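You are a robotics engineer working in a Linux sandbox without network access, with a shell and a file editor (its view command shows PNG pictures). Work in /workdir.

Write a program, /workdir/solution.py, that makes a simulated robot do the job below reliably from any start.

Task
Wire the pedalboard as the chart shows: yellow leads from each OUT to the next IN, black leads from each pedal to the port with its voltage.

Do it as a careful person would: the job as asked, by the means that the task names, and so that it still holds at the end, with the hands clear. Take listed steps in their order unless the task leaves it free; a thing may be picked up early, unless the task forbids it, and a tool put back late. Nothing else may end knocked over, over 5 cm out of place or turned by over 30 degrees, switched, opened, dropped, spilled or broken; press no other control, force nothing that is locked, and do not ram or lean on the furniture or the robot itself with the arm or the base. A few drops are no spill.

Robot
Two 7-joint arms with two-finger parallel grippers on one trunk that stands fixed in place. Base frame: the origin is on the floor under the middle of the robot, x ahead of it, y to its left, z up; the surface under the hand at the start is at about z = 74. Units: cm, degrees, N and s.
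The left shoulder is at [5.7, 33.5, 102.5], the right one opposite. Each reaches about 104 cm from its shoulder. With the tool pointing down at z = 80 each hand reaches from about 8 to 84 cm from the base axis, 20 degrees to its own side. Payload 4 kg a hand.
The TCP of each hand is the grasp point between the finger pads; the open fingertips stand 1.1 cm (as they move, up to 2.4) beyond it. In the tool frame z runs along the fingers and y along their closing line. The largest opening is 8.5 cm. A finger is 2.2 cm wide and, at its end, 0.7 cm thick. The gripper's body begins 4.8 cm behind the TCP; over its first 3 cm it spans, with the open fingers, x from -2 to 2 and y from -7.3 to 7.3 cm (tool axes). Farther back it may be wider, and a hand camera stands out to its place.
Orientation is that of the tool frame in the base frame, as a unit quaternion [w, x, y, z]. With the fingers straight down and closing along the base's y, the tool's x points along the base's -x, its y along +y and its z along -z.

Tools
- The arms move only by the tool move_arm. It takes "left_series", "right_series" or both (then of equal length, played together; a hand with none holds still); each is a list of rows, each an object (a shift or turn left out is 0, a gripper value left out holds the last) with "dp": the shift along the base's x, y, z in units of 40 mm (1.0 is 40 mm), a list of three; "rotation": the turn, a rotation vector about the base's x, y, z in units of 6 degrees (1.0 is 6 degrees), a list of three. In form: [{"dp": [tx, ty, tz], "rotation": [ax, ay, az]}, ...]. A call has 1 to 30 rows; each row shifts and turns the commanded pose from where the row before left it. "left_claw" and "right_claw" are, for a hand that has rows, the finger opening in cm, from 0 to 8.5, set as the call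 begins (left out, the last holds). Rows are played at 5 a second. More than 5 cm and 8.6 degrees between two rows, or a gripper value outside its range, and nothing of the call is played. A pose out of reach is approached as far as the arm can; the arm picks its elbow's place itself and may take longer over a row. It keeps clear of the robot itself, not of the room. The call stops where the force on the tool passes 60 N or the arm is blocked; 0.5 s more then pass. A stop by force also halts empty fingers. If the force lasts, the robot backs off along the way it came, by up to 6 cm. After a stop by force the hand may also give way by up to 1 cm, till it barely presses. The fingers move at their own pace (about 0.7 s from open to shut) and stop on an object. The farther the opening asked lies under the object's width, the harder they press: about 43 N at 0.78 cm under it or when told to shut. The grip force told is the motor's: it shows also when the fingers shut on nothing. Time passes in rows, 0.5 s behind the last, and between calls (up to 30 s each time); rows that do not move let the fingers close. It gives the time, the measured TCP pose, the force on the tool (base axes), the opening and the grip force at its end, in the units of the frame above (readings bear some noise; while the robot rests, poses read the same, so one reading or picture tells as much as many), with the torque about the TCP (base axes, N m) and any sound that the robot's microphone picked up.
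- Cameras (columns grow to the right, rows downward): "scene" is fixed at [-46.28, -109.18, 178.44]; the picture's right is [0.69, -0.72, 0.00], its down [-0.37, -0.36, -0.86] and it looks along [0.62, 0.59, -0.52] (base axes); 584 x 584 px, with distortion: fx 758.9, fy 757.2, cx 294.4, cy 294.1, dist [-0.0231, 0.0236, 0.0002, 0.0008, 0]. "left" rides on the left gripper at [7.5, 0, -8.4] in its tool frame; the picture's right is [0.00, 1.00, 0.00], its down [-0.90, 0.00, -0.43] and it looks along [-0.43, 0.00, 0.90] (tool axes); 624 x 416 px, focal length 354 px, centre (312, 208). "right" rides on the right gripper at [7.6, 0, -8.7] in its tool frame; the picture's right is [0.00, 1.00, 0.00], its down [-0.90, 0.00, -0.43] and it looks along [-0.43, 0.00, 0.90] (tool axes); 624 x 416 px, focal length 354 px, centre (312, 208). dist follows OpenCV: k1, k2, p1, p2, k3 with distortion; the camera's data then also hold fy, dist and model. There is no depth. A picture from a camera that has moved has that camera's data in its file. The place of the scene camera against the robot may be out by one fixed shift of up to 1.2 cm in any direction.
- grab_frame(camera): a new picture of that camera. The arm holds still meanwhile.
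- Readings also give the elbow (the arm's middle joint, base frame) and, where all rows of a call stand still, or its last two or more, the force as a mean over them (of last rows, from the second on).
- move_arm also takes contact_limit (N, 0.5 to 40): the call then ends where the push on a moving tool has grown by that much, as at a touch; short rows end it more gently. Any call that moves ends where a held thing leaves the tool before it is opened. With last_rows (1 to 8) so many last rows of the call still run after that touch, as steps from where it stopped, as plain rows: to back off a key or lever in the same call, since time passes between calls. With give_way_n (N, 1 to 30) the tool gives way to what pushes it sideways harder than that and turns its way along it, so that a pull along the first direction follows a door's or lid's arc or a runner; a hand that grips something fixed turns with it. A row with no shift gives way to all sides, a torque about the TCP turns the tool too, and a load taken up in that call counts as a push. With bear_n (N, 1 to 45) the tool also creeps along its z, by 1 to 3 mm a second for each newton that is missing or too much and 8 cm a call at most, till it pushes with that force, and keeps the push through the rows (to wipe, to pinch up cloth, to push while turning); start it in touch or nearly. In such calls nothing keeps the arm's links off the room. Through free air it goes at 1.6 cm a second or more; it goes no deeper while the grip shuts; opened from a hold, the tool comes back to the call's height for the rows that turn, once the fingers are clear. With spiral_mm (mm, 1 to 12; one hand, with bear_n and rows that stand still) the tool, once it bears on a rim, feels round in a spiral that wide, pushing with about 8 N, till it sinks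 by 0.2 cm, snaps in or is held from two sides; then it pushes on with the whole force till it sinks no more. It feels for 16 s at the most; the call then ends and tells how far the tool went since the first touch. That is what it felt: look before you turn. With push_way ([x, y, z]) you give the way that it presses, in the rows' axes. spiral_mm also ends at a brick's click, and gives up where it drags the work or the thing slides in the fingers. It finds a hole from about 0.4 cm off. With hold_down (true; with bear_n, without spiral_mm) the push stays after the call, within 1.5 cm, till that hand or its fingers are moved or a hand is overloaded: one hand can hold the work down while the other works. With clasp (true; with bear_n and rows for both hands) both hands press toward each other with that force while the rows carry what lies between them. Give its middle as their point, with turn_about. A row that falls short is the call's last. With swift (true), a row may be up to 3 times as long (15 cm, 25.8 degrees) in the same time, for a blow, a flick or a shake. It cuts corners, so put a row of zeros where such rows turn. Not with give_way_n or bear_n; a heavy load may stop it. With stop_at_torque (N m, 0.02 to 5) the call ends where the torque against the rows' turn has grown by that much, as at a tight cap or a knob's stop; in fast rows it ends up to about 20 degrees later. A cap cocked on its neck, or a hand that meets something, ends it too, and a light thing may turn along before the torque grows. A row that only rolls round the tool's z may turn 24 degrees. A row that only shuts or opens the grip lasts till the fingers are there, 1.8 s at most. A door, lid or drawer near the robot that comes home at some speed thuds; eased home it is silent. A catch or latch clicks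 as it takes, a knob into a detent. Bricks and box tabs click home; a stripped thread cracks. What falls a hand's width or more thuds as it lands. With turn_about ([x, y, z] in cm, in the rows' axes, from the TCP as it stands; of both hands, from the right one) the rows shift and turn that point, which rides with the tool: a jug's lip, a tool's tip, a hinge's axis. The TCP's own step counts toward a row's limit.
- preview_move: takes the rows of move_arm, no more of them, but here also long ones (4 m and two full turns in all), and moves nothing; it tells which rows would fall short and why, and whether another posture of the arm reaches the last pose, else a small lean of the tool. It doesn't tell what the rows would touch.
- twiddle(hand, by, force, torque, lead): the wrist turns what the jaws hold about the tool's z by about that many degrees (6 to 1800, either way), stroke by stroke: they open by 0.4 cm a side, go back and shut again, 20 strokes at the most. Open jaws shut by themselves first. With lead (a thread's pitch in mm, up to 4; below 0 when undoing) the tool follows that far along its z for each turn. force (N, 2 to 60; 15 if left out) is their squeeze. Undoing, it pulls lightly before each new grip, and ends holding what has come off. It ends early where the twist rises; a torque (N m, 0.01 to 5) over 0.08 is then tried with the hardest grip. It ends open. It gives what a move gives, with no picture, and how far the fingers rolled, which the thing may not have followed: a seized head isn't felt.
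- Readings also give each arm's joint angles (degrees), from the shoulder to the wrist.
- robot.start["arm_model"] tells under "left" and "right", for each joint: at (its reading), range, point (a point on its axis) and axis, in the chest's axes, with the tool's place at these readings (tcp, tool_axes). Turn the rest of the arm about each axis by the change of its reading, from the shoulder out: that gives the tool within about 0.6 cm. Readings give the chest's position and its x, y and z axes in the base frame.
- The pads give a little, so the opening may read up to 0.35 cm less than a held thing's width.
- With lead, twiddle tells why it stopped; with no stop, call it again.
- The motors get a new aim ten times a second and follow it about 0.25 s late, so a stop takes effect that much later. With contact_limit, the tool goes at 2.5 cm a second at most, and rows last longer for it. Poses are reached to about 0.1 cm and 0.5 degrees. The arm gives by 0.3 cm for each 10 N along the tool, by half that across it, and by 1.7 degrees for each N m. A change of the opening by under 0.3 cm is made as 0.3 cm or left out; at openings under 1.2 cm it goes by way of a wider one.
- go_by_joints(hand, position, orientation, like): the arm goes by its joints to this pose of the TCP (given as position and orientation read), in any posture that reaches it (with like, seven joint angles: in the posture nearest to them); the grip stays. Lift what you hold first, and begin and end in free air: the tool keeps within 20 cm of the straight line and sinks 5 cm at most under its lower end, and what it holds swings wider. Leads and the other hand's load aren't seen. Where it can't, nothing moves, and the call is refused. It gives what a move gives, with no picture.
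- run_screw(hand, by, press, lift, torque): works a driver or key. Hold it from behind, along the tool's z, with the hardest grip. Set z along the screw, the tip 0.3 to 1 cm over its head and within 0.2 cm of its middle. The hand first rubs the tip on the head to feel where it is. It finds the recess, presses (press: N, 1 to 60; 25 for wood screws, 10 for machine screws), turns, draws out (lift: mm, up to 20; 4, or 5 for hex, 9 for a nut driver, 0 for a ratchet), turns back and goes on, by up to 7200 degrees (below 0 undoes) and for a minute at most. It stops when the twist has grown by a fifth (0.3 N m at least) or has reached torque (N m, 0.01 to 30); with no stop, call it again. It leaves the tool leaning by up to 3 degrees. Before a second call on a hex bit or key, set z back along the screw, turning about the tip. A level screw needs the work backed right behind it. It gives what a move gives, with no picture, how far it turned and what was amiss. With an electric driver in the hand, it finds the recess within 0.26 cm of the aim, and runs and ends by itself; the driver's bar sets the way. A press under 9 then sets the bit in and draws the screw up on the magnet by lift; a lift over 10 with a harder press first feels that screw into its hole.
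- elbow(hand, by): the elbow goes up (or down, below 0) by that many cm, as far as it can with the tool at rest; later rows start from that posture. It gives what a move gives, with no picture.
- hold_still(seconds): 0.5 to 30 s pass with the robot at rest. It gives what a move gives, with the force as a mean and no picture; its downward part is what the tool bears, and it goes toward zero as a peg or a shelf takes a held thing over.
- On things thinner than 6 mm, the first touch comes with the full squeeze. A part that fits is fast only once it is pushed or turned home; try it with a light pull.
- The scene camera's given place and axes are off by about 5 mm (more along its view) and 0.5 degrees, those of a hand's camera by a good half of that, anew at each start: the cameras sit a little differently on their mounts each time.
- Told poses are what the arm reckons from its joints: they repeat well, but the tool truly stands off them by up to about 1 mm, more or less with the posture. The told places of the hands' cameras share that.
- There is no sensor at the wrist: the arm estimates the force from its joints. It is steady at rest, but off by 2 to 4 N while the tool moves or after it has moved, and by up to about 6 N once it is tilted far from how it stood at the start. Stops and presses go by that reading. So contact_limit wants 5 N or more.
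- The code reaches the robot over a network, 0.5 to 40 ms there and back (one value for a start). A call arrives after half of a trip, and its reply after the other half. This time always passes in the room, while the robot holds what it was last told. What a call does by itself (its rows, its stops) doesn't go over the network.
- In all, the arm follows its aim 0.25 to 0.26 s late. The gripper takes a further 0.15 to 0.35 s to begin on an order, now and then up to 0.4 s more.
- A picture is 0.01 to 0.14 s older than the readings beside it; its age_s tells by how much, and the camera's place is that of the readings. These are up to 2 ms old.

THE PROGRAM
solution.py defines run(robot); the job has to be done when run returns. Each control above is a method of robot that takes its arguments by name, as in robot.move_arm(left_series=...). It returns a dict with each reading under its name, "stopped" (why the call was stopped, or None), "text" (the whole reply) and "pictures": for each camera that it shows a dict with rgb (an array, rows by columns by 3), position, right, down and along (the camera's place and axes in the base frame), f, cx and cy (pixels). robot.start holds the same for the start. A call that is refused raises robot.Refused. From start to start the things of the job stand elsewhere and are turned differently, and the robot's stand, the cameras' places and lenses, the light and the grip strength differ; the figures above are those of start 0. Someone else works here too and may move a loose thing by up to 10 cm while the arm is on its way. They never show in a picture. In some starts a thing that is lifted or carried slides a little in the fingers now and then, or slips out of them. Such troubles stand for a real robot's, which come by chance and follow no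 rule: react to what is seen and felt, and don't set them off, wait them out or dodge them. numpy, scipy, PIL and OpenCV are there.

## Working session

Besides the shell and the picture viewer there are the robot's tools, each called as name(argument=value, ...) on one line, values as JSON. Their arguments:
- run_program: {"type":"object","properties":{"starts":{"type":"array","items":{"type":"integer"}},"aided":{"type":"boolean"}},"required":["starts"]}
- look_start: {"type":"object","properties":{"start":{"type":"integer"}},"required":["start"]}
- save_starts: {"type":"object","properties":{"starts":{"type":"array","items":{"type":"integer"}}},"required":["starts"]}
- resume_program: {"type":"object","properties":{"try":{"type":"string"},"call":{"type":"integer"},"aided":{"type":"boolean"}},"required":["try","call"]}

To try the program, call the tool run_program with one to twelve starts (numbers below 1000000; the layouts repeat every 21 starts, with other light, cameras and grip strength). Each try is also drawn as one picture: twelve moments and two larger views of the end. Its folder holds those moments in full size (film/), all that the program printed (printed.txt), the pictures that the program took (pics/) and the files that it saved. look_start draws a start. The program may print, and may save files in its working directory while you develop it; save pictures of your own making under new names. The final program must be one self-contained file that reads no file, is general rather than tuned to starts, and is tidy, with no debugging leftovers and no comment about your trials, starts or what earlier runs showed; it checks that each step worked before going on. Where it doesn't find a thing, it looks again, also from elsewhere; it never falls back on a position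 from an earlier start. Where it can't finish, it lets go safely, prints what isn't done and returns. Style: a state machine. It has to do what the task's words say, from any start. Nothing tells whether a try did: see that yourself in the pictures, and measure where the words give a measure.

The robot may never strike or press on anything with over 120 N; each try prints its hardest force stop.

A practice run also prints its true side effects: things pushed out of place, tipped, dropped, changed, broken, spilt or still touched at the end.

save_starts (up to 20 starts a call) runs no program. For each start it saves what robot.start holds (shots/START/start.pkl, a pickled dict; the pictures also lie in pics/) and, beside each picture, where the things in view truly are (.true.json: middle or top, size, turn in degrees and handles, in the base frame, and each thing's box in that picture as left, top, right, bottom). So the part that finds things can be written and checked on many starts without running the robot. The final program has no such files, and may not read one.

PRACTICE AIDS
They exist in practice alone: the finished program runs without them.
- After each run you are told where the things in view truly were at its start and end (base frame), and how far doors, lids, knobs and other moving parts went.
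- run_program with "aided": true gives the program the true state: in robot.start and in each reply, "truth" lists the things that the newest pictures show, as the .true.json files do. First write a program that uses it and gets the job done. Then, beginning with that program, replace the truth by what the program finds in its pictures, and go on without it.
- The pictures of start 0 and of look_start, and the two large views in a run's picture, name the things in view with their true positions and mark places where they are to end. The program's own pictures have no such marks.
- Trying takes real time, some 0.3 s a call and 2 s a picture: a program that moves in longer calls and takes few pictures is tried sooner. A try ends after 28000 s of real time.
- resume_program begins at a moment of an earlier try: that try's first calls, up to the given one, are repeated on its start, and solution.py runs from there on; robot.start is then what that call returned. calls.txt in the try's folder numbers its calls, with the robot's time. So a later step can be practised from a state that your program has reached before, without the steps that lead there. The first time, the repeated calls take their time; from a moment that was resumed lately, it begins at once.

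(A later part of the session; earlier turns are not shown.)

```bash
cd /workdir; ls; ls src tmp runs | head -150; wc -l src/*; cat tmp/t_tr.py
```

```text
__pycache__
dev
pics
runs
shots
solution.py
src
start0
tmp
runs:
003_start0
004_start0
005_start0
006_start0
007_start0
008_start1
008_start11
008_start14
008_start15
008_start17
008_start4
008_start6
008_start9
009_start1
009_start4
009_start6
009_start9
010_start9
011_start9
012_start9
013_start9
014_start9
015_start9
016_start0
016_start1
016_start4
016_start6
017_start0
017_start1
017_start15
017_start18
017_start3
017_start6
017_start7
017_start9
018_start21
018_start22
018_start23
018_start25
018_start27
018_start30
018_start31
018_start33
018_start36
018_start37
018_start40
018_start41
019_start24
019_start26
019_start28
019_start29
019_start32
019_start34
019_start35
019_start38
019_start39
019_start42
019_start48
019_start51

src:
a_head.py
b_geom.py
c_arms.py
d_board.py
e_leads.py
f_plan.py
g_job.py

tmp:
ba.py
br.py
dat.py
e1.py
e2.py
e3.py
ed.py
geo.py
held.pkl
insp.txt
kin.py
kin2.py
kin3.py
lab.py
lay.py
lg.py
m2.py
m_left_0.png
m_left_18.png
m_left_9.png
m_right_0.png
m_right_18.png
m_right_9.png
m_scene_0.png
m_scene_12.png
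m_scene_18.png
m_scene_6.png
mm.py
mont.py
mp.py
pan.py
pdbg.py
ps_0.txt
ps_11.txt
ps_16.txt
ps_6.txt
psim.py
rdbg.py
src_v1
src_v2
src_v25
src_v3
src_v4
sv.py
t_aim.py
t_cal.py
t_cal2.py
t_ch.py
t_edge.py
t_ent.py
t_fing.py
t_gr.py
t_hand.py
t_held.py
t_held2.py
t_hug.py
t_ins.py
t_insp.py
t_lead.py
t_ledge.py
t_look.py
t_look2.py
t_or.py
t_plan.py
t_post.py
t_rough.py
t_settle.py
t_slide.py
t_sock.py
t_tr.py
tr.py
v.png
v2.png
zm.py
zoom.py
    25 src/a_head.py
   169 src/b_geom.py
   234 src/c_arms.py
   264 src/d_board.py
   386 src/e_leads.py
   475 src/f_plan.py
   435 src/g_job.py
  1988 total
"""replays all surveys of runs and reports where the traced leads differ from the logged ones"""
import sys,re; sys.path.insert(0,'/workdir/tmp')
from t_look2 import *
def surveys(run):
    L=open(f'/workdir/runs/{run}/log.txt').read().split('\n'); idx=[]
    for l in L:
        g=re.search(r'pic (\d+) \w+ SURVEY',l)
        if g: idx.append(int(g[1]))
        g=re.match(r'S(\d+) .*ok=(\w+)',l)
        if g: yield int(g[1]),idx,g[2]=='True'; idx=[]
def sig(leads): return sorted(sorted(tuple(np.round(p.middle[:2]/2)*2) if p.match else (99,99) for p in l.plugs) for l in leads)
def replay(run,k,idx):
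    job=jobof(run,k); B=job.board; views=[]; old=job.planner.leads
    for j in range(0,len(idx),2):
        views+=[S.TopView(p,B,(B.front/2+4,p.eye[1]),(5-B.front/2,47.)) for p in (pic(raw(run,i)) for i in idx[j:j+2])]
        seated=[job.plug_in(s) for s in job.plugged]
        leads=[l for kind in S.KINDS for l in S.find_leads(views,kind,[p for p in seated if p.kind is kind],[l.sockets for l in job.links])]
        if job.is_as_expected(leads): break
    return job,old,leads,j//2+1
def same(a,b):
    d=lambda p,q: S.gap(p.middle,q.middle)<1.0 and bool(p.match)==bool(q.match) or (not p.match and not q.match)
    return len(a)==len(b) and all(any(d(x.plugs[0],y.plugs[i]) and d(x.plugs[1],y.plugs[1-i]) for y in b for i in (0,1)) for x in a)
if __name__=='__main__':
  for run in sys.argv[1:]:
    n=0
    for k,idx,ok in surveys(run):
        job,old,leads,rounds=replay(run,k,idx); n+=1
        if not same(old,leads) or not job.is_as_expected(leads):
            f=lambda ls:' '.join('%s[%s]'%(l.kind.name[0],' '.join('%.0f,%.0f%s'%(*p.middle[:2],'' if p.match else '?') for p in l.plugs)) for l in ls)
            print(run[9:],'S',k,'p',idx[0],'was',ok,'now',job.is_as_expected(leads),'rounds',rounds,'|',f([l for l in old if not any(same([l],[m]) for m in leads)]),'=>',f([l for l in leads if not any(same([l],[m]) for m in old) or not all(p.match for p in l.plugs)]),flush=True)
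    print(run,n)
```

```bash
cd /workdir; cat src/a_head.py src/b_geom.py src/c_arms.py
```

```text
"""Wire a pedalboard: patch leads along the chart's signal chain, power leads to the matching ports.

The program is a state machine (see Job). It finds the board, calibrates the hand cameras on its
sockets and reads their labels and the chart. Then it surveys the leads and moves one plug at a time,
checking each step, until every link is made. Lengths are in cm, angles in degrees, forces in N.
Places are given in the board's frame: u into the sockets, v to the left along them, h over the table.
"""
import itertools
import math
from dataclasses import dataclass, replace
from enum import Enum, auto
from functools import cached_property

import cv2
import numpy as np
from scipy.ndimage import median_filter
from scipy.optimize import least_squares
from scipy.spatial import cKDTree
from scipy.spatial.transform import Rotation

HANDS = ("left", "right")
SIDE = {"left": 1.0, "right": -1.0}
INWARD, LEFTWARD, UP = np.eye(3)
ROUGH_TABLE_Z = 74.0


# ---------------------------------------------------------------- geometry

def heading(yaw, pitch=0.0):
    """Unit vector(s) that point along yaw and rise by pitch."""
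    yaw, pitch = np.broadcast_arrays(np.radians(yaw), np.radians(pitch))
    return np.stack([np.cos(yaw) * np.cos(pitch), np.sin(yaw) * np.cos(pitch), np.sin(pitch)], -1)


def bearing(vector):
    return np.degrees(np.arctan2(vector[..., 1], vector[..., 0]))


def wrap(angle, around=0.0):
    return around + (angle - around + 180.0) % 360.0 - 180.0


def unit(vector):
    return vector / np.maximum(np.linalg.norm(vector, axis=-1, keepdims=True), 1e-9)


def gap(a, b):
    """Level distance between points."""
    return np.linalg.norm((np.asarray(a) - np.asarray(b))[..., :2], axis=-1)


def lifted(points, height):
    """The points at another height."""
    return points + (height - points[..., 2:]) * UP


def grid(corner, down, across, rows, columns):
    """Points in rows and columns on a plane."""
    return corner + np.arange(rows)[:, None, None] * down + np.arange(columns)[None, :, None] * across


def peak_offset(before, peak, after):
    """Where a parabola through three samples peaks, from the middle one."""
    return 0.5 * (before - after) / min(before - 2 * peak + after, -1e-9)


FINGERS_DOWN = np.diag([-1.0, 1.0, -1.0])


@dataclass(frozen=True)
class Pose:
    """A TCP pose: fingers down and leaning toward yaw by tilt, camera behind; roll leans the wrist right."""
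    place: np.ndarray
    yaw: float = 0.0
    tilt: float = 0.0
    roll: float = 0.0

    @classmethod
    def of(cls, place, axes):
        yaw, roll, pitch = Rotation.from_matrix(axes @ FINGERS_DOWN).as_euler("ZXY", degrees=True)
        return cls(np.array(place, float), yaw, -pitch, roll)

    @cached_property
    def axes(self):
        return Rotation.from_euler("ZXY", [self.yaw, self.roll, -self.tilt], degrees=True).as_matrix() @ FINGERS_DOWN

    @property
    def angles(self):
        return np.array([self.yaw, self.tilt, self.roll])

    def shifted(self, by):
        return replace(self, place=self.place + by)

    def at_height(self, height):
        return replace(self, place=lifted(self.place, height))

    def toward(self, other, share):
        return Pose(self.place + share * (other.place - self.place),
                    *(self.angles + share * (other.angles - self.angles)))


@dataclass
class Frame:
    """Where the board's frame stands in the base frame, as one arm reckons it."""
    origin: np.ndarray
    yaw: float

    @property
    def axes(self):
        return np.array([heading(self.yaw), heading(self.yaw + 90.0), UP])

    def base(self, points):
        return self.origin + np.asarray(points, float) @ self.axes

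    def local(self, points):
        return (np.asarray(points, float) - self.origin) @ self.axes.T


# ---------------------------------------------------------------- pictures

OPEN_FINGERTIPS = np.array([[0.81, -4.26, 1.26], [0.81, 4.26, 1.26]])     # their inner corners, in the tool frame


class Picture:
    """A picture of a hand camera, with the camera's place in the board's frame."""

    def __init__(self, hand, data, opening, tool, frame, mount):
        self.hand, self.opening, self.tool = hand, opening, tool
        self.rgb = np.asarray(data["rgb"], np.float32)
        self.told_eye = np.array(data["position"], float)
        self.told_axes = np.array([data["right"], data["down"], data["along"]], float)
        self.focal = float(data["f"])
        self.centre = np.array([data["cx"], data["cy"]]) - 0.5
        self.locate(frame, mount)

    def locate(self, frame, mount):
        """Place the camera; mount is its correction (shift, turn) in its own axes."""
        self.eye = frame.local(self.told_eye + mount[:3] @ self.told_axes)
        self.axes = Rotation.from_rotvec(mount[3:], degrees=True).as_matrix() @ self.told_axes @ frame.axes.T
        self.fingertips = frame.local(self.tool[0] + OPEN_FINGERTIPS @ self.tool[1].T)

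    def project(self, points):
        seen = (points - self.eye) @ self.axes.T
        return seen[..., :2] / np.maximum(seen[..., 2:], 1e-3) * self.focal + self.centre

    def ground(self, pixels, height):
        """Where the rays of pixels reach a height."""
        rays = (pixels - self.centre) / self.focal @ self.axes[:2] + self.axes[2]
        return self.eye + rays * (height - self.eye[2]) / np.minimum(rays[..., 2:], -1e-3)

    def sample(self, image, points):
        """The image's values at a grid (rows by columns) of points."""
        pixels = np.clip(self.project(points), -9, 9999).astype(np.float32)
        return cv2.remap(image, pixels, None, cv2.INTER_LINEAR, borderMode=cv2.BORDER_REPLICATE)

    def shows(self, points):
        """Whether points lie inside the picture and clear of the hand's own fingers."""
        pixels = self.project(points)
        column, row = pixels[..., 0], pixels[..., 1]
        inside = (column > 2) & (row > 2) & (column < self.rgb.shape[1] - 3) & (row < self.rgb.shape[0] - 3)
        aside = np.abs(column - self.centre[0])
        fingertip = 14.5 * self.opening
        return inside & ((row < 238 + 0.35 * np.maximum(aside - fingertip - 60, 0)) | (aside < 0.8 * fingertip - 8))


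def sight_fingertips(pictures):
    """The pixels of the open fingertips' inner corners, which stay dark in all of a hand's pictures; or None."""
    def dark_length(strip):
        strip = strip.mean(1)
        return ((strip[-2:].mean() - strip) / (strip[-2:].mean() - strip[:2].mean())).sum() - 0.5

    brightest, corner, pixels = np.max([picture.rgb.max(-1) for picture in pictures], axis=0), np.ones((24, 24), np.float32), []
    corner[8:, :16] = 0.0
    for columns in (np.arange(140, 250), np.arange(483, 373, -1)):
        part = np.minimum(brightest[220:320, columns], np.median(brightest[220:320, columns]))
        _, match, _, (left, top) = cv2.minMaxLoc(cv2.matchTemplate(part, corner, cv2.TM_CCOEFF_NORMED))
        if match < 0.75:
            return None
        part = part[top:top + 24, left:left + 24]
        pixels.append([np.interp(left + 11 + dark_length(part[13:24, 11:23].T), range(len(columns)), columns),
                       220 + top + 12 - dark_length(part[12:2:-1, 3:11])])
    return np.array(pixels)


def colour_masks(rgb):
    """Where a picture has the colour of each box on the board."""
    total = rgb.sum(-1) + 1.0
    red, green, blue = np.moveaxis(rgb, -1, 0) / total
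    lit = total > 90
    return {"red": lit & (red > 0.57) & (green < 0.25),
            "blue": lit & (blue > 0.42) & (red < 0.23),
            "green": lit & (green > 0.44) & (red < 0.33),
            "brown": lit & (red > 0.46) & (green > 0.25) & (green < 0.34) & (total < 380)}



# ---------------------------------------------------------------- the arms

FAST, TURN_PACE = 4.5, 7.5          # cm and degrees for one row
ARM_GIVE = 0.055                    # cm for each N of push
WRIST_BACK = 30.95                  # from the TCP to the wrist's centre
WRIST_REACH = (25.5, 71.5)          # from the shoulder
CAMERA_PLACE, CAMERA_PITCH = np.array([7.5, 0.0, -8.4]), 25.5
SWING_H = 36.0                      # an arm changes its posture with the TCP this high
WORK_POSTURE = [-56, 39, -92, 91, -140, -94, -36]       # elbow out, wrist free to turn both ways


def other(hand):
    return HANDS[hand == "left"]


def in_steps(path, pace, turn_pace):
    """Poses in even steps through those of a path."""
    poses = path[:1]
    for now, goal in zip(path, path[1:]):
        count = math.ceil(max(np.linalg.norm(goal.place - now.place) / pace,
                              np.linalg.norm(goal.angles - now.angles) / turn_pace, 1e-3))
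        poses += [now.toward(goal, (step + 1) / count) for step in range(count)]
    return poses


class Snagged(Exception):
    """A hand was stopped by a force that nothing it did should cause."""

    def __init__(self, hand):
        self.hand = hand


class Chain:
    """A model of one arm's joints; like the robot, it follows a path with the least joint motion."""

    def __init__(self, model, chest):
        self.zero, self.limits = np.array(model["at"]), np.array(model["range"])
        self.points, self.axes = np.array(model["point"]) + chest, unit(np.array(model["axis"]))
        self.tcp, self.tool_axes = np.array(model["tcp"]) + chest, np.array(model["tool_axes"]).T

    def tool(self, joints):
        """The TCP's place and axes in the base frame, and how each joint shifts and turns it."""
        turn, shift, points, axes = np.eye(3), np.zeros(3), [], []
        bends = Rotation.from_rotvec(self.axes * (joints - self.zero)[:, None], degrees=True).as_matrix()
        for point, axis, bend in zip(self.points, self.axes, bends):
            points.append(turn @ point + shift)
            axes.append(turn @ axis)
            shift, turn = shift + turn @ (point - bend @ point), turn @ bend
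        place = turn @ self.tcp + shift
        return place, turn @ self.tool_axes, np.hstack([np.cross(axes, place - points), WRIST_BACK * np.array(axes)]).T

    def solve(self, joints, place, axes):
        """The posture nearest to the given one that has the tool at a pose close by."""
        for _ in range(3):
            now, now_axes, effect = self.tool(joints)
            error = np.append(place - now, WRIST_BACK * Rotation.from_matrix(axes @ now_axes.T).as_rotvec())
            joints = joints + np.degrees(effect.T @ np.linalg.solve(effect @ effect.T + 4 * np.eye(6), error))
        return joints

    def swings(self, joints):
        """The posture, and others with the elbow swung either way while the tool stays."""
        place, axes, _ = self.tool(joints)
        yield joints
        for sign in (1.0, -1.0):
            swung, way = joints, sign * np.linalg.svd(self.tool(joints)[2])[2][-1]
            for _ in range(6):
                free = np.linalg.svd(self.tool(swung)[2])[2][-1]
                way = free * np.sign(free @ way)
                swung = self.solve(swung + 22.0 * way, place, axes)
                yield swung

    def follow(self, joints, poses):
        """The postures along poses."""
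        return np.array([joints := self.solve(joints, place, axes) for place, axes in poses])

    def leeway(self, joints, poses):
        """How many degrees the arm keeps from its limits, its dead points and a low elbow along poses."""
        postures = self.follow(joints, poses)
        to_limits = np.delete(np.minimum(postures - self.limits[:, 0], self.limits[:, 1] - postures), 3, axis=1)
        shoulder, wrist = np.abs(postures[:, [1, 5]].T)
        return min(to_limits.min(), shoulder.min(), wrist.min() + 4.0, 112.0 - shoulder.max())


class Arms:
    """The robot's controls, in the board's frame."""

    def __init__(self, robot):
        self.robot = robot
        self.reading = dict(robot.start)
        self.frames = {hand: Frame(ROUGH_TABLE_Z * UP, 0.0) for hand in HANDS}
        self.mounts = {hand: np.zeros(6) for hand in HANDS}
        self.chains = {hand: Chain(robot.start["arm_model"][hand], robot.start["chest position"]) for hand in HANDS}
        self.sounds, self.stop = [], ""

    def call(self, control, **arguments):
        """Use one of the robot's controls and keep its readings; False if it was refused or stopped."""
        try:
            reply = getattr(self.robot, control)(**arguments)
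        except self.robot.Refused:
            return False
        self.reading.update(reply)
        self.sounds += [line for line in reply["text"].splitlines() if line.startswith("heard")]
        self.stop = reply.get("stopped") or ""
        if "passed its limit" in self.stop:
            raise Snagged("left" if "left hand" in self.stop else "right")
        return not self.stop

    def heard(self, sound):
        """Whether that sound came since it was last asked for."""
        before = len(self.sounds)
        self.sounds = [line for line in self.sounds if sound not in line]
        return len(self.sounds) < before

    def tool(self, hand):
        """The TCP's place and axes in the base frame."""
        w, x, y, z = self.reading[hand + "_orientation"]
        return np.array(self.reading[hand + "_position"]), Rotation.from_quat([x, y, z, w]).as_matrix()

    def pose(self, hand):
        return self.local(hand, *self.tool(hand))

    def local(self, hand, place, axes):
        """The pose for a place and axes in the base frame."""
        return Pose.of(self.frames[hand].local(place), self.frames[hand].axes @ axes)

    def based(self, hand, *path):
        """Places and axes in the base frame, in coarse steps along a path."""
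        frame = self.frames[hand]
        return [(frame.base(pose.place), frame.axes.T @ pose.axes) for pose in in_steps(list(path), 7.0, 20.0)]

    def opening(self, hand):
        return self.reading[hand + "_opening"]

    def shoulder(self, hand):
        return self.frames[hand].local(self.chains[hand].points[1])

    def rest(self, hand):
        """A pose out of the other arm's way."""
        frame = self.frames[hand]
        return Pose(frame.local([42.0, SIDE[hand] * 44.0, 110.0]), -frame.yaw, 5.0)

    def picture(self, hand):
        self.call("grab_frame", camera=hand)
        return Picture(hand, self.reading["pictures"][hand], self.opening(hand), self.tool(hand),
                       self.frames[hand], self.mounts[hand])

    def slack(self, hand, places, ways):
        """How far the wrist stays inside its reach with the TCP at places and the fingers along ways."""
        distance = np.linalg.norm(places - WRIST_BACK * ways - self.shoulder(hand), axis=-1)
        return np.minimum(distance - WRIST_REACH[0], WRIST_REACH[1] - distance)

    def within_reach(self, hand, pose):
        return self.slack(hand, pose.place, pose.axes[:, 2]) > 1.0 and abs(pose.yaw) < 170.0

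    def rows(self, hand, path, pace, turn_pace=TURN_PACE):
        """Rows that take the hand from where it is along a path."""
        axes, poses = self.frames[hand].axes, in_steps([self.pose(hand), *path], pace, turn_pace)
        return [{"dp": ((b.place - a.place) @ axes / 4).tolist(),
                 "rotation": (Rotation.from_matrix(b.axes @ a.axes.T).as_rotvec(degrees=True) @ axes / 6).tolist()}
                for a, b in zip(poses, poses[1:])]

    @staticmethod
    def series(rows):
        """Each hand's rows as the arguments of as many calls as they need."""
        count = max(map(len, rows.values()))
        return [{hand + "_series": (own + [{}] * count)[first:min(first + 30, count)] for hand, own in rows.items()}
                for first in range(0, count, 30)]

    def play(self, rows, **options):
        """Play each hand's rows together; False if a call was stopped."""
        return all(self.call("move_arm", **series, **options) for series in self.series(rows))

    def move(self, paths, pace=FAST, **options):
        """Move the hands along their paths; True if each got to its end."""
        return (self.play({hand: self.rows(hand, path, pace) for hand, path in paths.items()}, **options)
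                and all(np.linalg.norm(self.pose(hand).place - path[-1].place) < 1.0 for hand, path in paths.items()))

    def nudge(self, hand, shift, steps=1, **options):
        """Shift the hand's aim, whatever holds the hand off it."""
        return self.play({hand: [{"dp": (shift @ self.frames[hand].axes / 4 / steps).tolist()}] * steps}, **options)

    def press(self, hand, force, path=(), **options):
        """Push toward the sockets with a force, while the hand goes slowly along a path."""
        return self.play({hand: self.rows(hand, path, 1.0, 2.6) or [{}] * 3},
                         bear_n=force, push_way=self.frames[hand].axes[0].tolist(), **options)

    def ease_off(self, hand):
        """Take most of a push toward the sockets off the hand."""
        load = -self.frames[hand].axes[0] @ self.reading[hand + "_force"]
        if load > 6.0:
            self.nudge(hand, (3.0 - load) * ARM_GIVE * INWARD)

    def grip(self, hand, opening):
        self.play({hand: [{}]}, **{hand + "_claw": float(opening)})

    def take_work_posture(self, hand):
        """Go by the joints to a high pose from which the wrist can turn both ways."""
        return any(self.call("go_by_joints", hand=hand, position=[x, SIDE[hand] * y, z], orientation=[0, 0, 1, 0],
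                             like=WORK_POSTURE) for x, y, z in ((44.0, 36.0, 106.0), (42.0, 30.0, 110.0), (38.0, 42.0, 112.0)))

    def take_posture_for(self, hand, path):
        """Change a raised arm's posture, if need be, where it is or over a path's start; False if none follows the path."""
        chain, here, joints = self.chains[hand], self.pose(hand), np.array(self.reading[hand + "_joint angles"])
        present = chain.leeway(joints, self.based(hand, here, *path))
        if present > 12.0:
            return True
        above, work = path[0].at_height(SWING_H), np.array(WORK_POSTURE, float)
        there = chain.follow(work, self.based(hand, self.local(hand, *chain.tool(work)[:2]), above))[-1]
        for start, posture in ((here, joints), (above, there)):
            poses = self.based(hand, start, *path)
            leeway, best = max(((chain.leeway(swung, poses), swung) for swung in chain.swings(posture)), key=lambda pair: pair[0])
            x, y, z, w = Rotation.from_matrix(poses[0][1]).as_quat().tolist()
            if leeway > max(present + 4.0, 3.0) and self.call("go_by_joints", hand=hand, position=poses[0][0].tolist(),
                                                              orientation=[w, x, y, z], like=best.tolist()):
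                return True
            if present > 3.0:
                return True
        return False

    def prepare(self, paths):
        """Get the raised arms ready for their paths; False if they can't follow them."""
        if not all(self.take_posture_for(hand, path) for hand, path in paths.items()):
            return False
        rows = {hand: self.rows(hand, path, pace=40.0, turn_pace=45.0) for hand, path in paths.items()}
        return self.call("preview_move", **self.series(rows)[0]) and "fall short" not in self.reading["text"]


def viewpoint(target, yaw, tilt, distance, below=0.0):
    """The pose that has a target at a distance from the camera, so many degrees nearer than the picture's middle."""
    pose = Pose(np.zeros(3), yaw, tilt)
    ray = heading(yaw, tilt + CAMERA_PITCH - below - 90.0)
    return pose.shifted(target - distance * ray - pose.axes @ CAMERA_PLACE)
```

```bash
cd /workdir; cat src/d_board.py
```

```text
# ---------------------------------------------------------------- the board and the chart

PEDALS, SUPPLY, AMP = ("red", "blue", "green"), "grey", "brown"
FRONT_COLOURS = {"red": (1.0, 0.31, 0.22), "blue": (0.45, 0.65, 1.0), "green": (0.53, 1.0, 0.51),
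                 "grey": (1.0, 0.93, 0.84), "brown": (1.0, 0.61, 0.35)}
BOARD_H, SOCKET_H = 2.2, 4.1


def box_feet(picture):
    """Points where a coloured box stands on the black board."""
    value = picture.rgb.max(-1)
    coloured = np.any(list(colour_masks(picture.rgb).values()), axis=0)
    solid = cv2.erode(coloured.astype(np.uint8), np.ones((2, 5), np.uint8)) > 0
    feet = solid[7:] & coloured[5:-2] & ~coloured[4:-3] & (value[1:-6] < 0.5 * value[7:])
    rows, columns = np.nonzero(feet)
    points = picture.ground(np.stack([columns, rows + 4.5], -1), BOARD_H)
    return points[picture.shows(points) & (gap(points, picture.eye) < 90)]


def rough_board(pictures):
    """The board's frame (in the pictures' frame) from the line of the boxes' fronts, or None."""
    points = np.vstack([box_feet(picture) for picture in pictures])
    if len(points) < 60:
        return None
    lines = []
    for yaw in np.arange(-85.0, 85.0):
        counts, edges = np.histogram(points @ heading(yaw), np.arange(-50.0, 200.0, 0.5))
        counts = np.convolve(counts, [1, 2, 2, 2, 1], "same")
        lines.append((counts.max(), yaw, edges[counts.argmax()] + 0.25))
    _, yaw, distance = max(lines)
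    points = points[np.abs(points @ heading(yaw) - distance) < 1.5]
    along = points @ heading(yaw + 90.0)
    first, last = np.percentile(along, [2, 98])
    if len(points) < 60 or last - first < 35:
        return None
    slope, distance = np.polyfit(along, points @ heading(yaw), 1)
    middle = (first + last) / 2
    return Frame((distance + slope * middle) * heading(yaw) + middle * heading(yaw + 90.0),
                 yaw - math.degrees(math.atan(slope)))


# The printed labels, one character for 0.125 cm.
VOLTAGES = ("9V", "12V", "18V")
LABEL_NAMES = ("IN", "OUT") + VOLTAGES
LABEL_PRINT = """\
                      |                      |                      |                      |                      |
      .. .+   +.      |  .++.  ..   ......++ |      +++ .+.  .+.    |   .+.   ++. ..   ..  |   .+.  .+++ ++   ++  |
      ++ +#+  #.      | +#++#+ .#   #++++#++.|     +#+#+.#+  +#     |  .##.  #++#..#.  ++  |  +##. .#++#..#.  ++  |
      ++ ++#. #.      | #+  .#..#   ++  +#   |     ++ .#.++  ++     |  ..#.  .  ++ #. .#.  |  ..#. .#. +. +. .#.  |
      ++ ++++ #.      |.#.   ++.#   #+  +#   |     ++.+#..#..#.     |    #.    .#. ++ .#   |    #.  ++++  ++ ++   |
      ++ ++.#.#.      |.#.   ++.#   #+  .#   |     .##+#. +.++      |    #.   +#.  .#.++   |    #+  ++++. .#.+.   |
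      ++ ++ ++#.      | ++  .#..#. .#.  .#   |      . +#  ++++      |    #.  .#.    +++.   |    ++ .#. ++  +++.   |
      ++ #+ .##.      | .#++#+  +#+#+.  +#   |     +#+#+  .##.      |  ..#+..#+...  +#+    |  .+#++.#++#+  +#+    |
      ++ +.  .+.      |  .++.    .+..   ..   |      +++    +.       |  +++++.+++++  .+.    |  +++++ .++.   .+.    |
                      |                      |                      |                      |                      |"""
FACE_CELL = 0.0625
LABELS = [cv2.resize(np.array([[" .+#".index(mark) for mark in line.split("|")[index]]
                               for line in LABEL_PRINT.splitlines()], np.float32),
                     None, fx=2, fy=2, interpolation=cv2.INTER_CUBIC) for index in range(len(LABEL_NAMES))]
LABEL_RISE = 1.45               # from a socket up to the middle of its label


@dataclass
class Sighting:
    """A socket in one picture."""
    picture: Picture
    pixel: np.ndarray
    v: float
    box: str
    label_match: np.ndarray

    @property
    def key(self):
        """What tells this socket from the others; a pedal has one power socket, whatever its voltage."""
        label = LABEL_NAMES[self.label_match.argmax()]
        return self.box, "power" if label in VOLTAGES and self.box != SUPPLY else label


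@dataclass(frozen=True)
class Socket:
    box: str
    label: str
    v: float

    def __str__(self):
        return f"{self.box} {self.label}"

    @property
    def mouth(self):
        return np.array([0.0, self.v, SOCKET_H])


def sight_sockets(picture):
    """Dark discs under a label on the boxes' fronts."""
    corner = np.array([0.0, picture.eye[1] + 32.0, SOCKET_H + 4.0])
    points = grid(corner, -FACE_CELL * UP, -FACE_CELL * LEFTWARD, 104, 1024)
    face, shown = picture.sample(picture.rgb, points), picture.shows(points)
    value = face.max(-1)
    radius = np.hypot(*np.mgrid[-10:11, -10:11]) * FACE_CELL
    disc = cv2.matchTemplate(value, np.clip((radius - 0.33) / 0.1 + 0.5, 0, 1).astype(np.float32), cv2.TM_CCOEFF_NORMED)
    disc = np.pad(disc, 10)
    print_match = [np.pad(cv2.matchTemplate(face.min(-1), label, cv2.TM_CCOEFF_NORMED), ((10, 9), (22, 21)))
                   for label in LABELS]
    sightings = []
    for row, column in np.argwhere((disc > 0.6) & (disc == cv2.dilate(disc, np.ones((15, 15), np.uint8)))):
        label_row = row - round(LABEL_RISE / FACE_CELL)
        if label_row < 10 or not shown[label_row - 8:row + 8, max(column - 20, 0):column + 21].all():
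            continue
        match = np.array([scores[label_row - 4:label_row + 5, column - 4:column + 5].max() for scores in print_match])
        colour = np.median(face[row - 6:row + 2, np.r_[column - 10:column - 8, column + 9:column + 11]], axis=(0, 1))
        if match.max() > 0.6 and value[row, column] < 0.7 * colour.max():
            place = (points[row, column] - FACE_CELL * peak_offset(*disc[row - 1:row + 2, column]) * UP
                     - FACE_CELL * peak_offset(*disc[row, column - 1:column + 2]) * LEFTWARD)
            box = min(FRONT_COLOURS, key=lambda name: np.linalg.norm(colour / colour.max() - FRONT_COLOURS[name]))
            sightings.append(Sighting(picture, picture.project(place), place[1], box, match))
    return sightings


MOUNT_SPREAD = np.array([0.4, 0.4, 0.8, 0.4, 0.4, 0.4])
PIXEL_SPREAD, FINGER_SPREAD = 0.3, 0.05
JACK_SPAN = 6.2                 # between a pedal's IN and OUT


def calibrate(arms, pictures):
    """Fit each arm's board frame, its camera's mount and the sockets' places to the pictures.

    Returns {key: (v, summed label match)} for the sockets that fit.
    """
    for picture in pictures:
        picture.locate(arms.frames[picture.hand], arms.mounts[picture.hand])
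    views = [view for view in map(sight_sockets, pictures) if view]
    sightings = [sighting for view in views for sighting in view]
    keys = sorted({sighting.key for sighting in sightings})
    if len(keys) < 4:
        return {}
    which = [[keys.index(sighting.key) for sighting in view] for view in views]
    pixels = np.array([sighting.pixel for sighting in sightings])
    jack_pairs = [(keys.index((pedal, "IN")), keys.index((pedal, "OUT"))) for pedal in PEDALS
                  if (pedal, "IN") in keys and (pedal, "OUT") in keys]

    by_hand = [[picture for picture in pictures if picture.hand == hand] for hand in HANDS]
    fingertips = [(own[0], sight_fingertips(own)) for own in by_hand if own]

    def unpack(values):
        per_hand = dict(zip(HANDS, values[:20].reshape(2, 10)))
        frames = {hand: Frame(arms.frames[hand].base(own[:3]), arms.frames[hand].yaw + own[3])
                  for hand, own in per_hand.items()}
        return frames, {hand: own[4:] for hand, own in per_hand.items()}, values[20:]

    def misfit(values):
        frames, mounts, places = unpack(values)
        mouths = np.outer(places, LEFTWARD) + SOCKET_H * UP
        for picture in pictures:
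            picture.locate(frames[picture.hand], mounts[picture.hand])
        seen = [view[0].picture.project(mouths[indices]) for view, indices in zip(views, which)]
        ties = [(picture.project(picture.fingertips) - corners).ravel() / FINGER_SPREAD
                for picture, corners in fingertips if corners is not None]
        left, right = (frames[hand] for hand in HANDS)
        spans = np.array([abs(places[a] - places[b]) for a, b in jack_pairs])
        return np.concatenate([(np.vstack(seen) - pixels).ravel() / PIXEL_SPREAD, *ties,
                               *(mounts[hand] / MOUNT_SPREAD for hand in HANDS), (spans - JACK_SPAN) / 0.003,
                               (left.origin - right.origin) / 0.3, [(left.yaw - right.yaw) / 0.2, values[1]]])

    guess = np.concatenate([*(np.append(np.zeros(4), arms.mounts[hand]) for hand in HANDS),
                            [np.median([s.v for s in sightings if s.key == key]) for key in keys]])
    fit = least_squares(misfit, guess, loss="soft_l1", f_scale=2.0)
    arms.frames, arms.mounts, places = unpack(fit.x)
    errors = np.linalg.norm(fit.fun[:pixels.size].reshape(-1, 2), axis=1) * PIXEL_SPREAD
    sockets = {}
    for key, v in zip(keys, places):
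        matches = [s.label_match for s, error in zip(sightings, errors) if s.key == key and error < 2.0]
        if matches:
            sockets[key] = v, np.mean(matches, axis=0)
    return sockets


def chart_row(picture):
    """The colours of the chart's row of boxes from left to right, or None."""
    blobs = []
    for colour, mask in colour_masks(picture.rgb).items():
        closed = cv2.morphologyEx(mask.astype(np.uint8), cv2.MORPH_CLOSE, np.ones((5, 5), np.uint8))
        boxes = cv2.connectedComponentsWithStats(closed)[2][1:]
        middles = boxes[:, :2] + boxes[:, 2:4] / 2
        blobs.append([(colour, box[2] * box[3], middle) for box, middle in zip(boxes, middles)
                      if 250 < box[4] < 4000 and picture.ground(middle, 6.0)[0] > 20.0])
    for row in itertools.product(*blobs):
        colours, areas, middles = zip(*sorted(row, key=lambda blob: -blob[2][0]))
        steps = np.diff(middles, axis=0)
        if max(areas) < 3 * min(areas) and np.abs(np.diff(steps, axis=0)).max() < 0.4 * np.abs(steps[:, 0]).min():
            return list(colours)
    return None


def name_sockets(found):
    """The sockets by box and label, each pedal with a voltage of its own; None if any is missing."""
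    wanted = ([(pedal, label) for pedal in PEDALS for label in ("IN", "OUT", "power")]
              + [(SUPPLY, voltage) for voltage in VOLTAGES] + [(AMP, "IN")])
    if any(key not in found for key in wanted):
        return None
    voltages = max(itertools.permutations(VOLTAGES), key=lambda order: sum(
        found[pedal, "power"][1][LABEL_NAMES.index(voltage)] for pedal, voltage in zip(PEDALS, order)))
    return {(box, label): Socket(box, voltages[PEDALS.index(box)] if label == "power" else label, found[box, label][0])
            for box, label in wanted}


class Board:
    """The boxes' shapes around the sockets that were found, and the table's edges."""

    def __init__(self, sockets):
        self.sockets = sockets
        middles = {box: np.mean([socket.v for socket in sockets.values() if socket.box == box]) for box in FRONT_COLOURS}
        self.middle = middles[SUPPLY]
        amp = middles[AMP]
        boxes = [((0, middles[pedal] - 4.6, BOARD_H), (11, middles[pedal] + 4.6, 6.5)) for pedal in PEDALS]
        boxes += [((5, middles[pedal] - 4.0, 6.5), (11, middles[pedal] + 4.0, 8.6)) for pedal in PEDALS]
        boxes += [((0, self.middle - 6.5, BOARD_H), (11, self.middle + 6.5, 6.5)),
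                  ((0, amp - 11.6, BOARD_H), (11, amp + 3.0, 14.6)), ((-1.7, amp - 10.3, 3.5), (0, amp - 4.9, 5.7))]
        right, left = min(low[1] for low, _ in boxes) - 1.4, max(high[1] for _, high in boxes) + 1.4
        boxes += [((-0.4, right, 0.4), (13, left, BOARD_H)), ((3.5, right - 2.6, 0), (9, left + 2.6, 0.8))]
        self.boxes = np.array(boxes, float)
        self.skin = np.vstack([box_skin(low, high) for low, high in self.boxes])
        self.front = self.right = self.left = None
        self.edges_known = False

    def clearance(self, points):
        """How far points are from the nearest box."""
        points = np.asarray(points)[..., None, :]
        outside = np.maximum(np.maximum(self.boxes[:, 0] - points, points - self.boxes[:, 1]), 0.0)
        return np.linalg.norm(outside, axis=-1).min(-1)

    def margin(self, points):
        """How far points are inside the table's edges."""
        u, v = points[..., 0], points[..., 1]
        return np.minimum(u - self.front, np.minimum(v - self.right, self.left - v))

    def find_edges(self, pictures):
        """Measure how far the table goes on; False if the pictures show too little of it."""
        self.front = -10.0 - table_reach(pictures, (-10.0, self.middle - 45.0), -INWARD, 90.0 * LEFTWARD)
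        self.left, self.right = (
            self.middle + side * (30.0 + table_reach(pictures, (-2.0, self.middle + side * 30.0), side * LEFTWARD,
                                                     (self.front + 3.0) * INWARD)) for side in (1.0, -1.0))
        self.edges_known = self.front < -14.0 and self.left - self.right > 90.0
        return self.edges_known


def box_skin(low, high):
    """Points about 1 cm apart on a box's front, top and sides."""
    points = np.stack(np.meshgrid(*(np.linspace(a, b, int(b - a) + 2) for a, b in zip(low, high))), -1).reshape(-1, 3)
    return points[(points[:, :2] == low[:2]).any(1) | (points[:, 1:] == high[1:]).any(1)]


def table_reach(pictures, corner, outward, across):
    """How far outward from a line on the table its colour ends, or the view of it."""
    points = grid(np.append(corner, 0.0), 0.2 * outward, across / 100, 250, 100)
    steps, shown = np.zeros((2, 247, 100), bool)
    for picture in pictures:
        bare = median_filter(picture.sample(picture.rgb, points), size=(21, 1, 1))         # without the leads
        colour, inside = np.log(bare + 5.0), picture.shows(points)
        inside = inside[3:] & inside[:-3]
        steps |= inside & (np.abs(colour[3:] - colour[:-3]).max(-1) > 0.15)
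        shown |= inside
    ends = (steps.sum(1) > 0.8 * shown.sum(1)) | (shown.mean(1) < 0.3)
    return 0.2 * (np.argmax(np.append(ends, True)) + 2)
```

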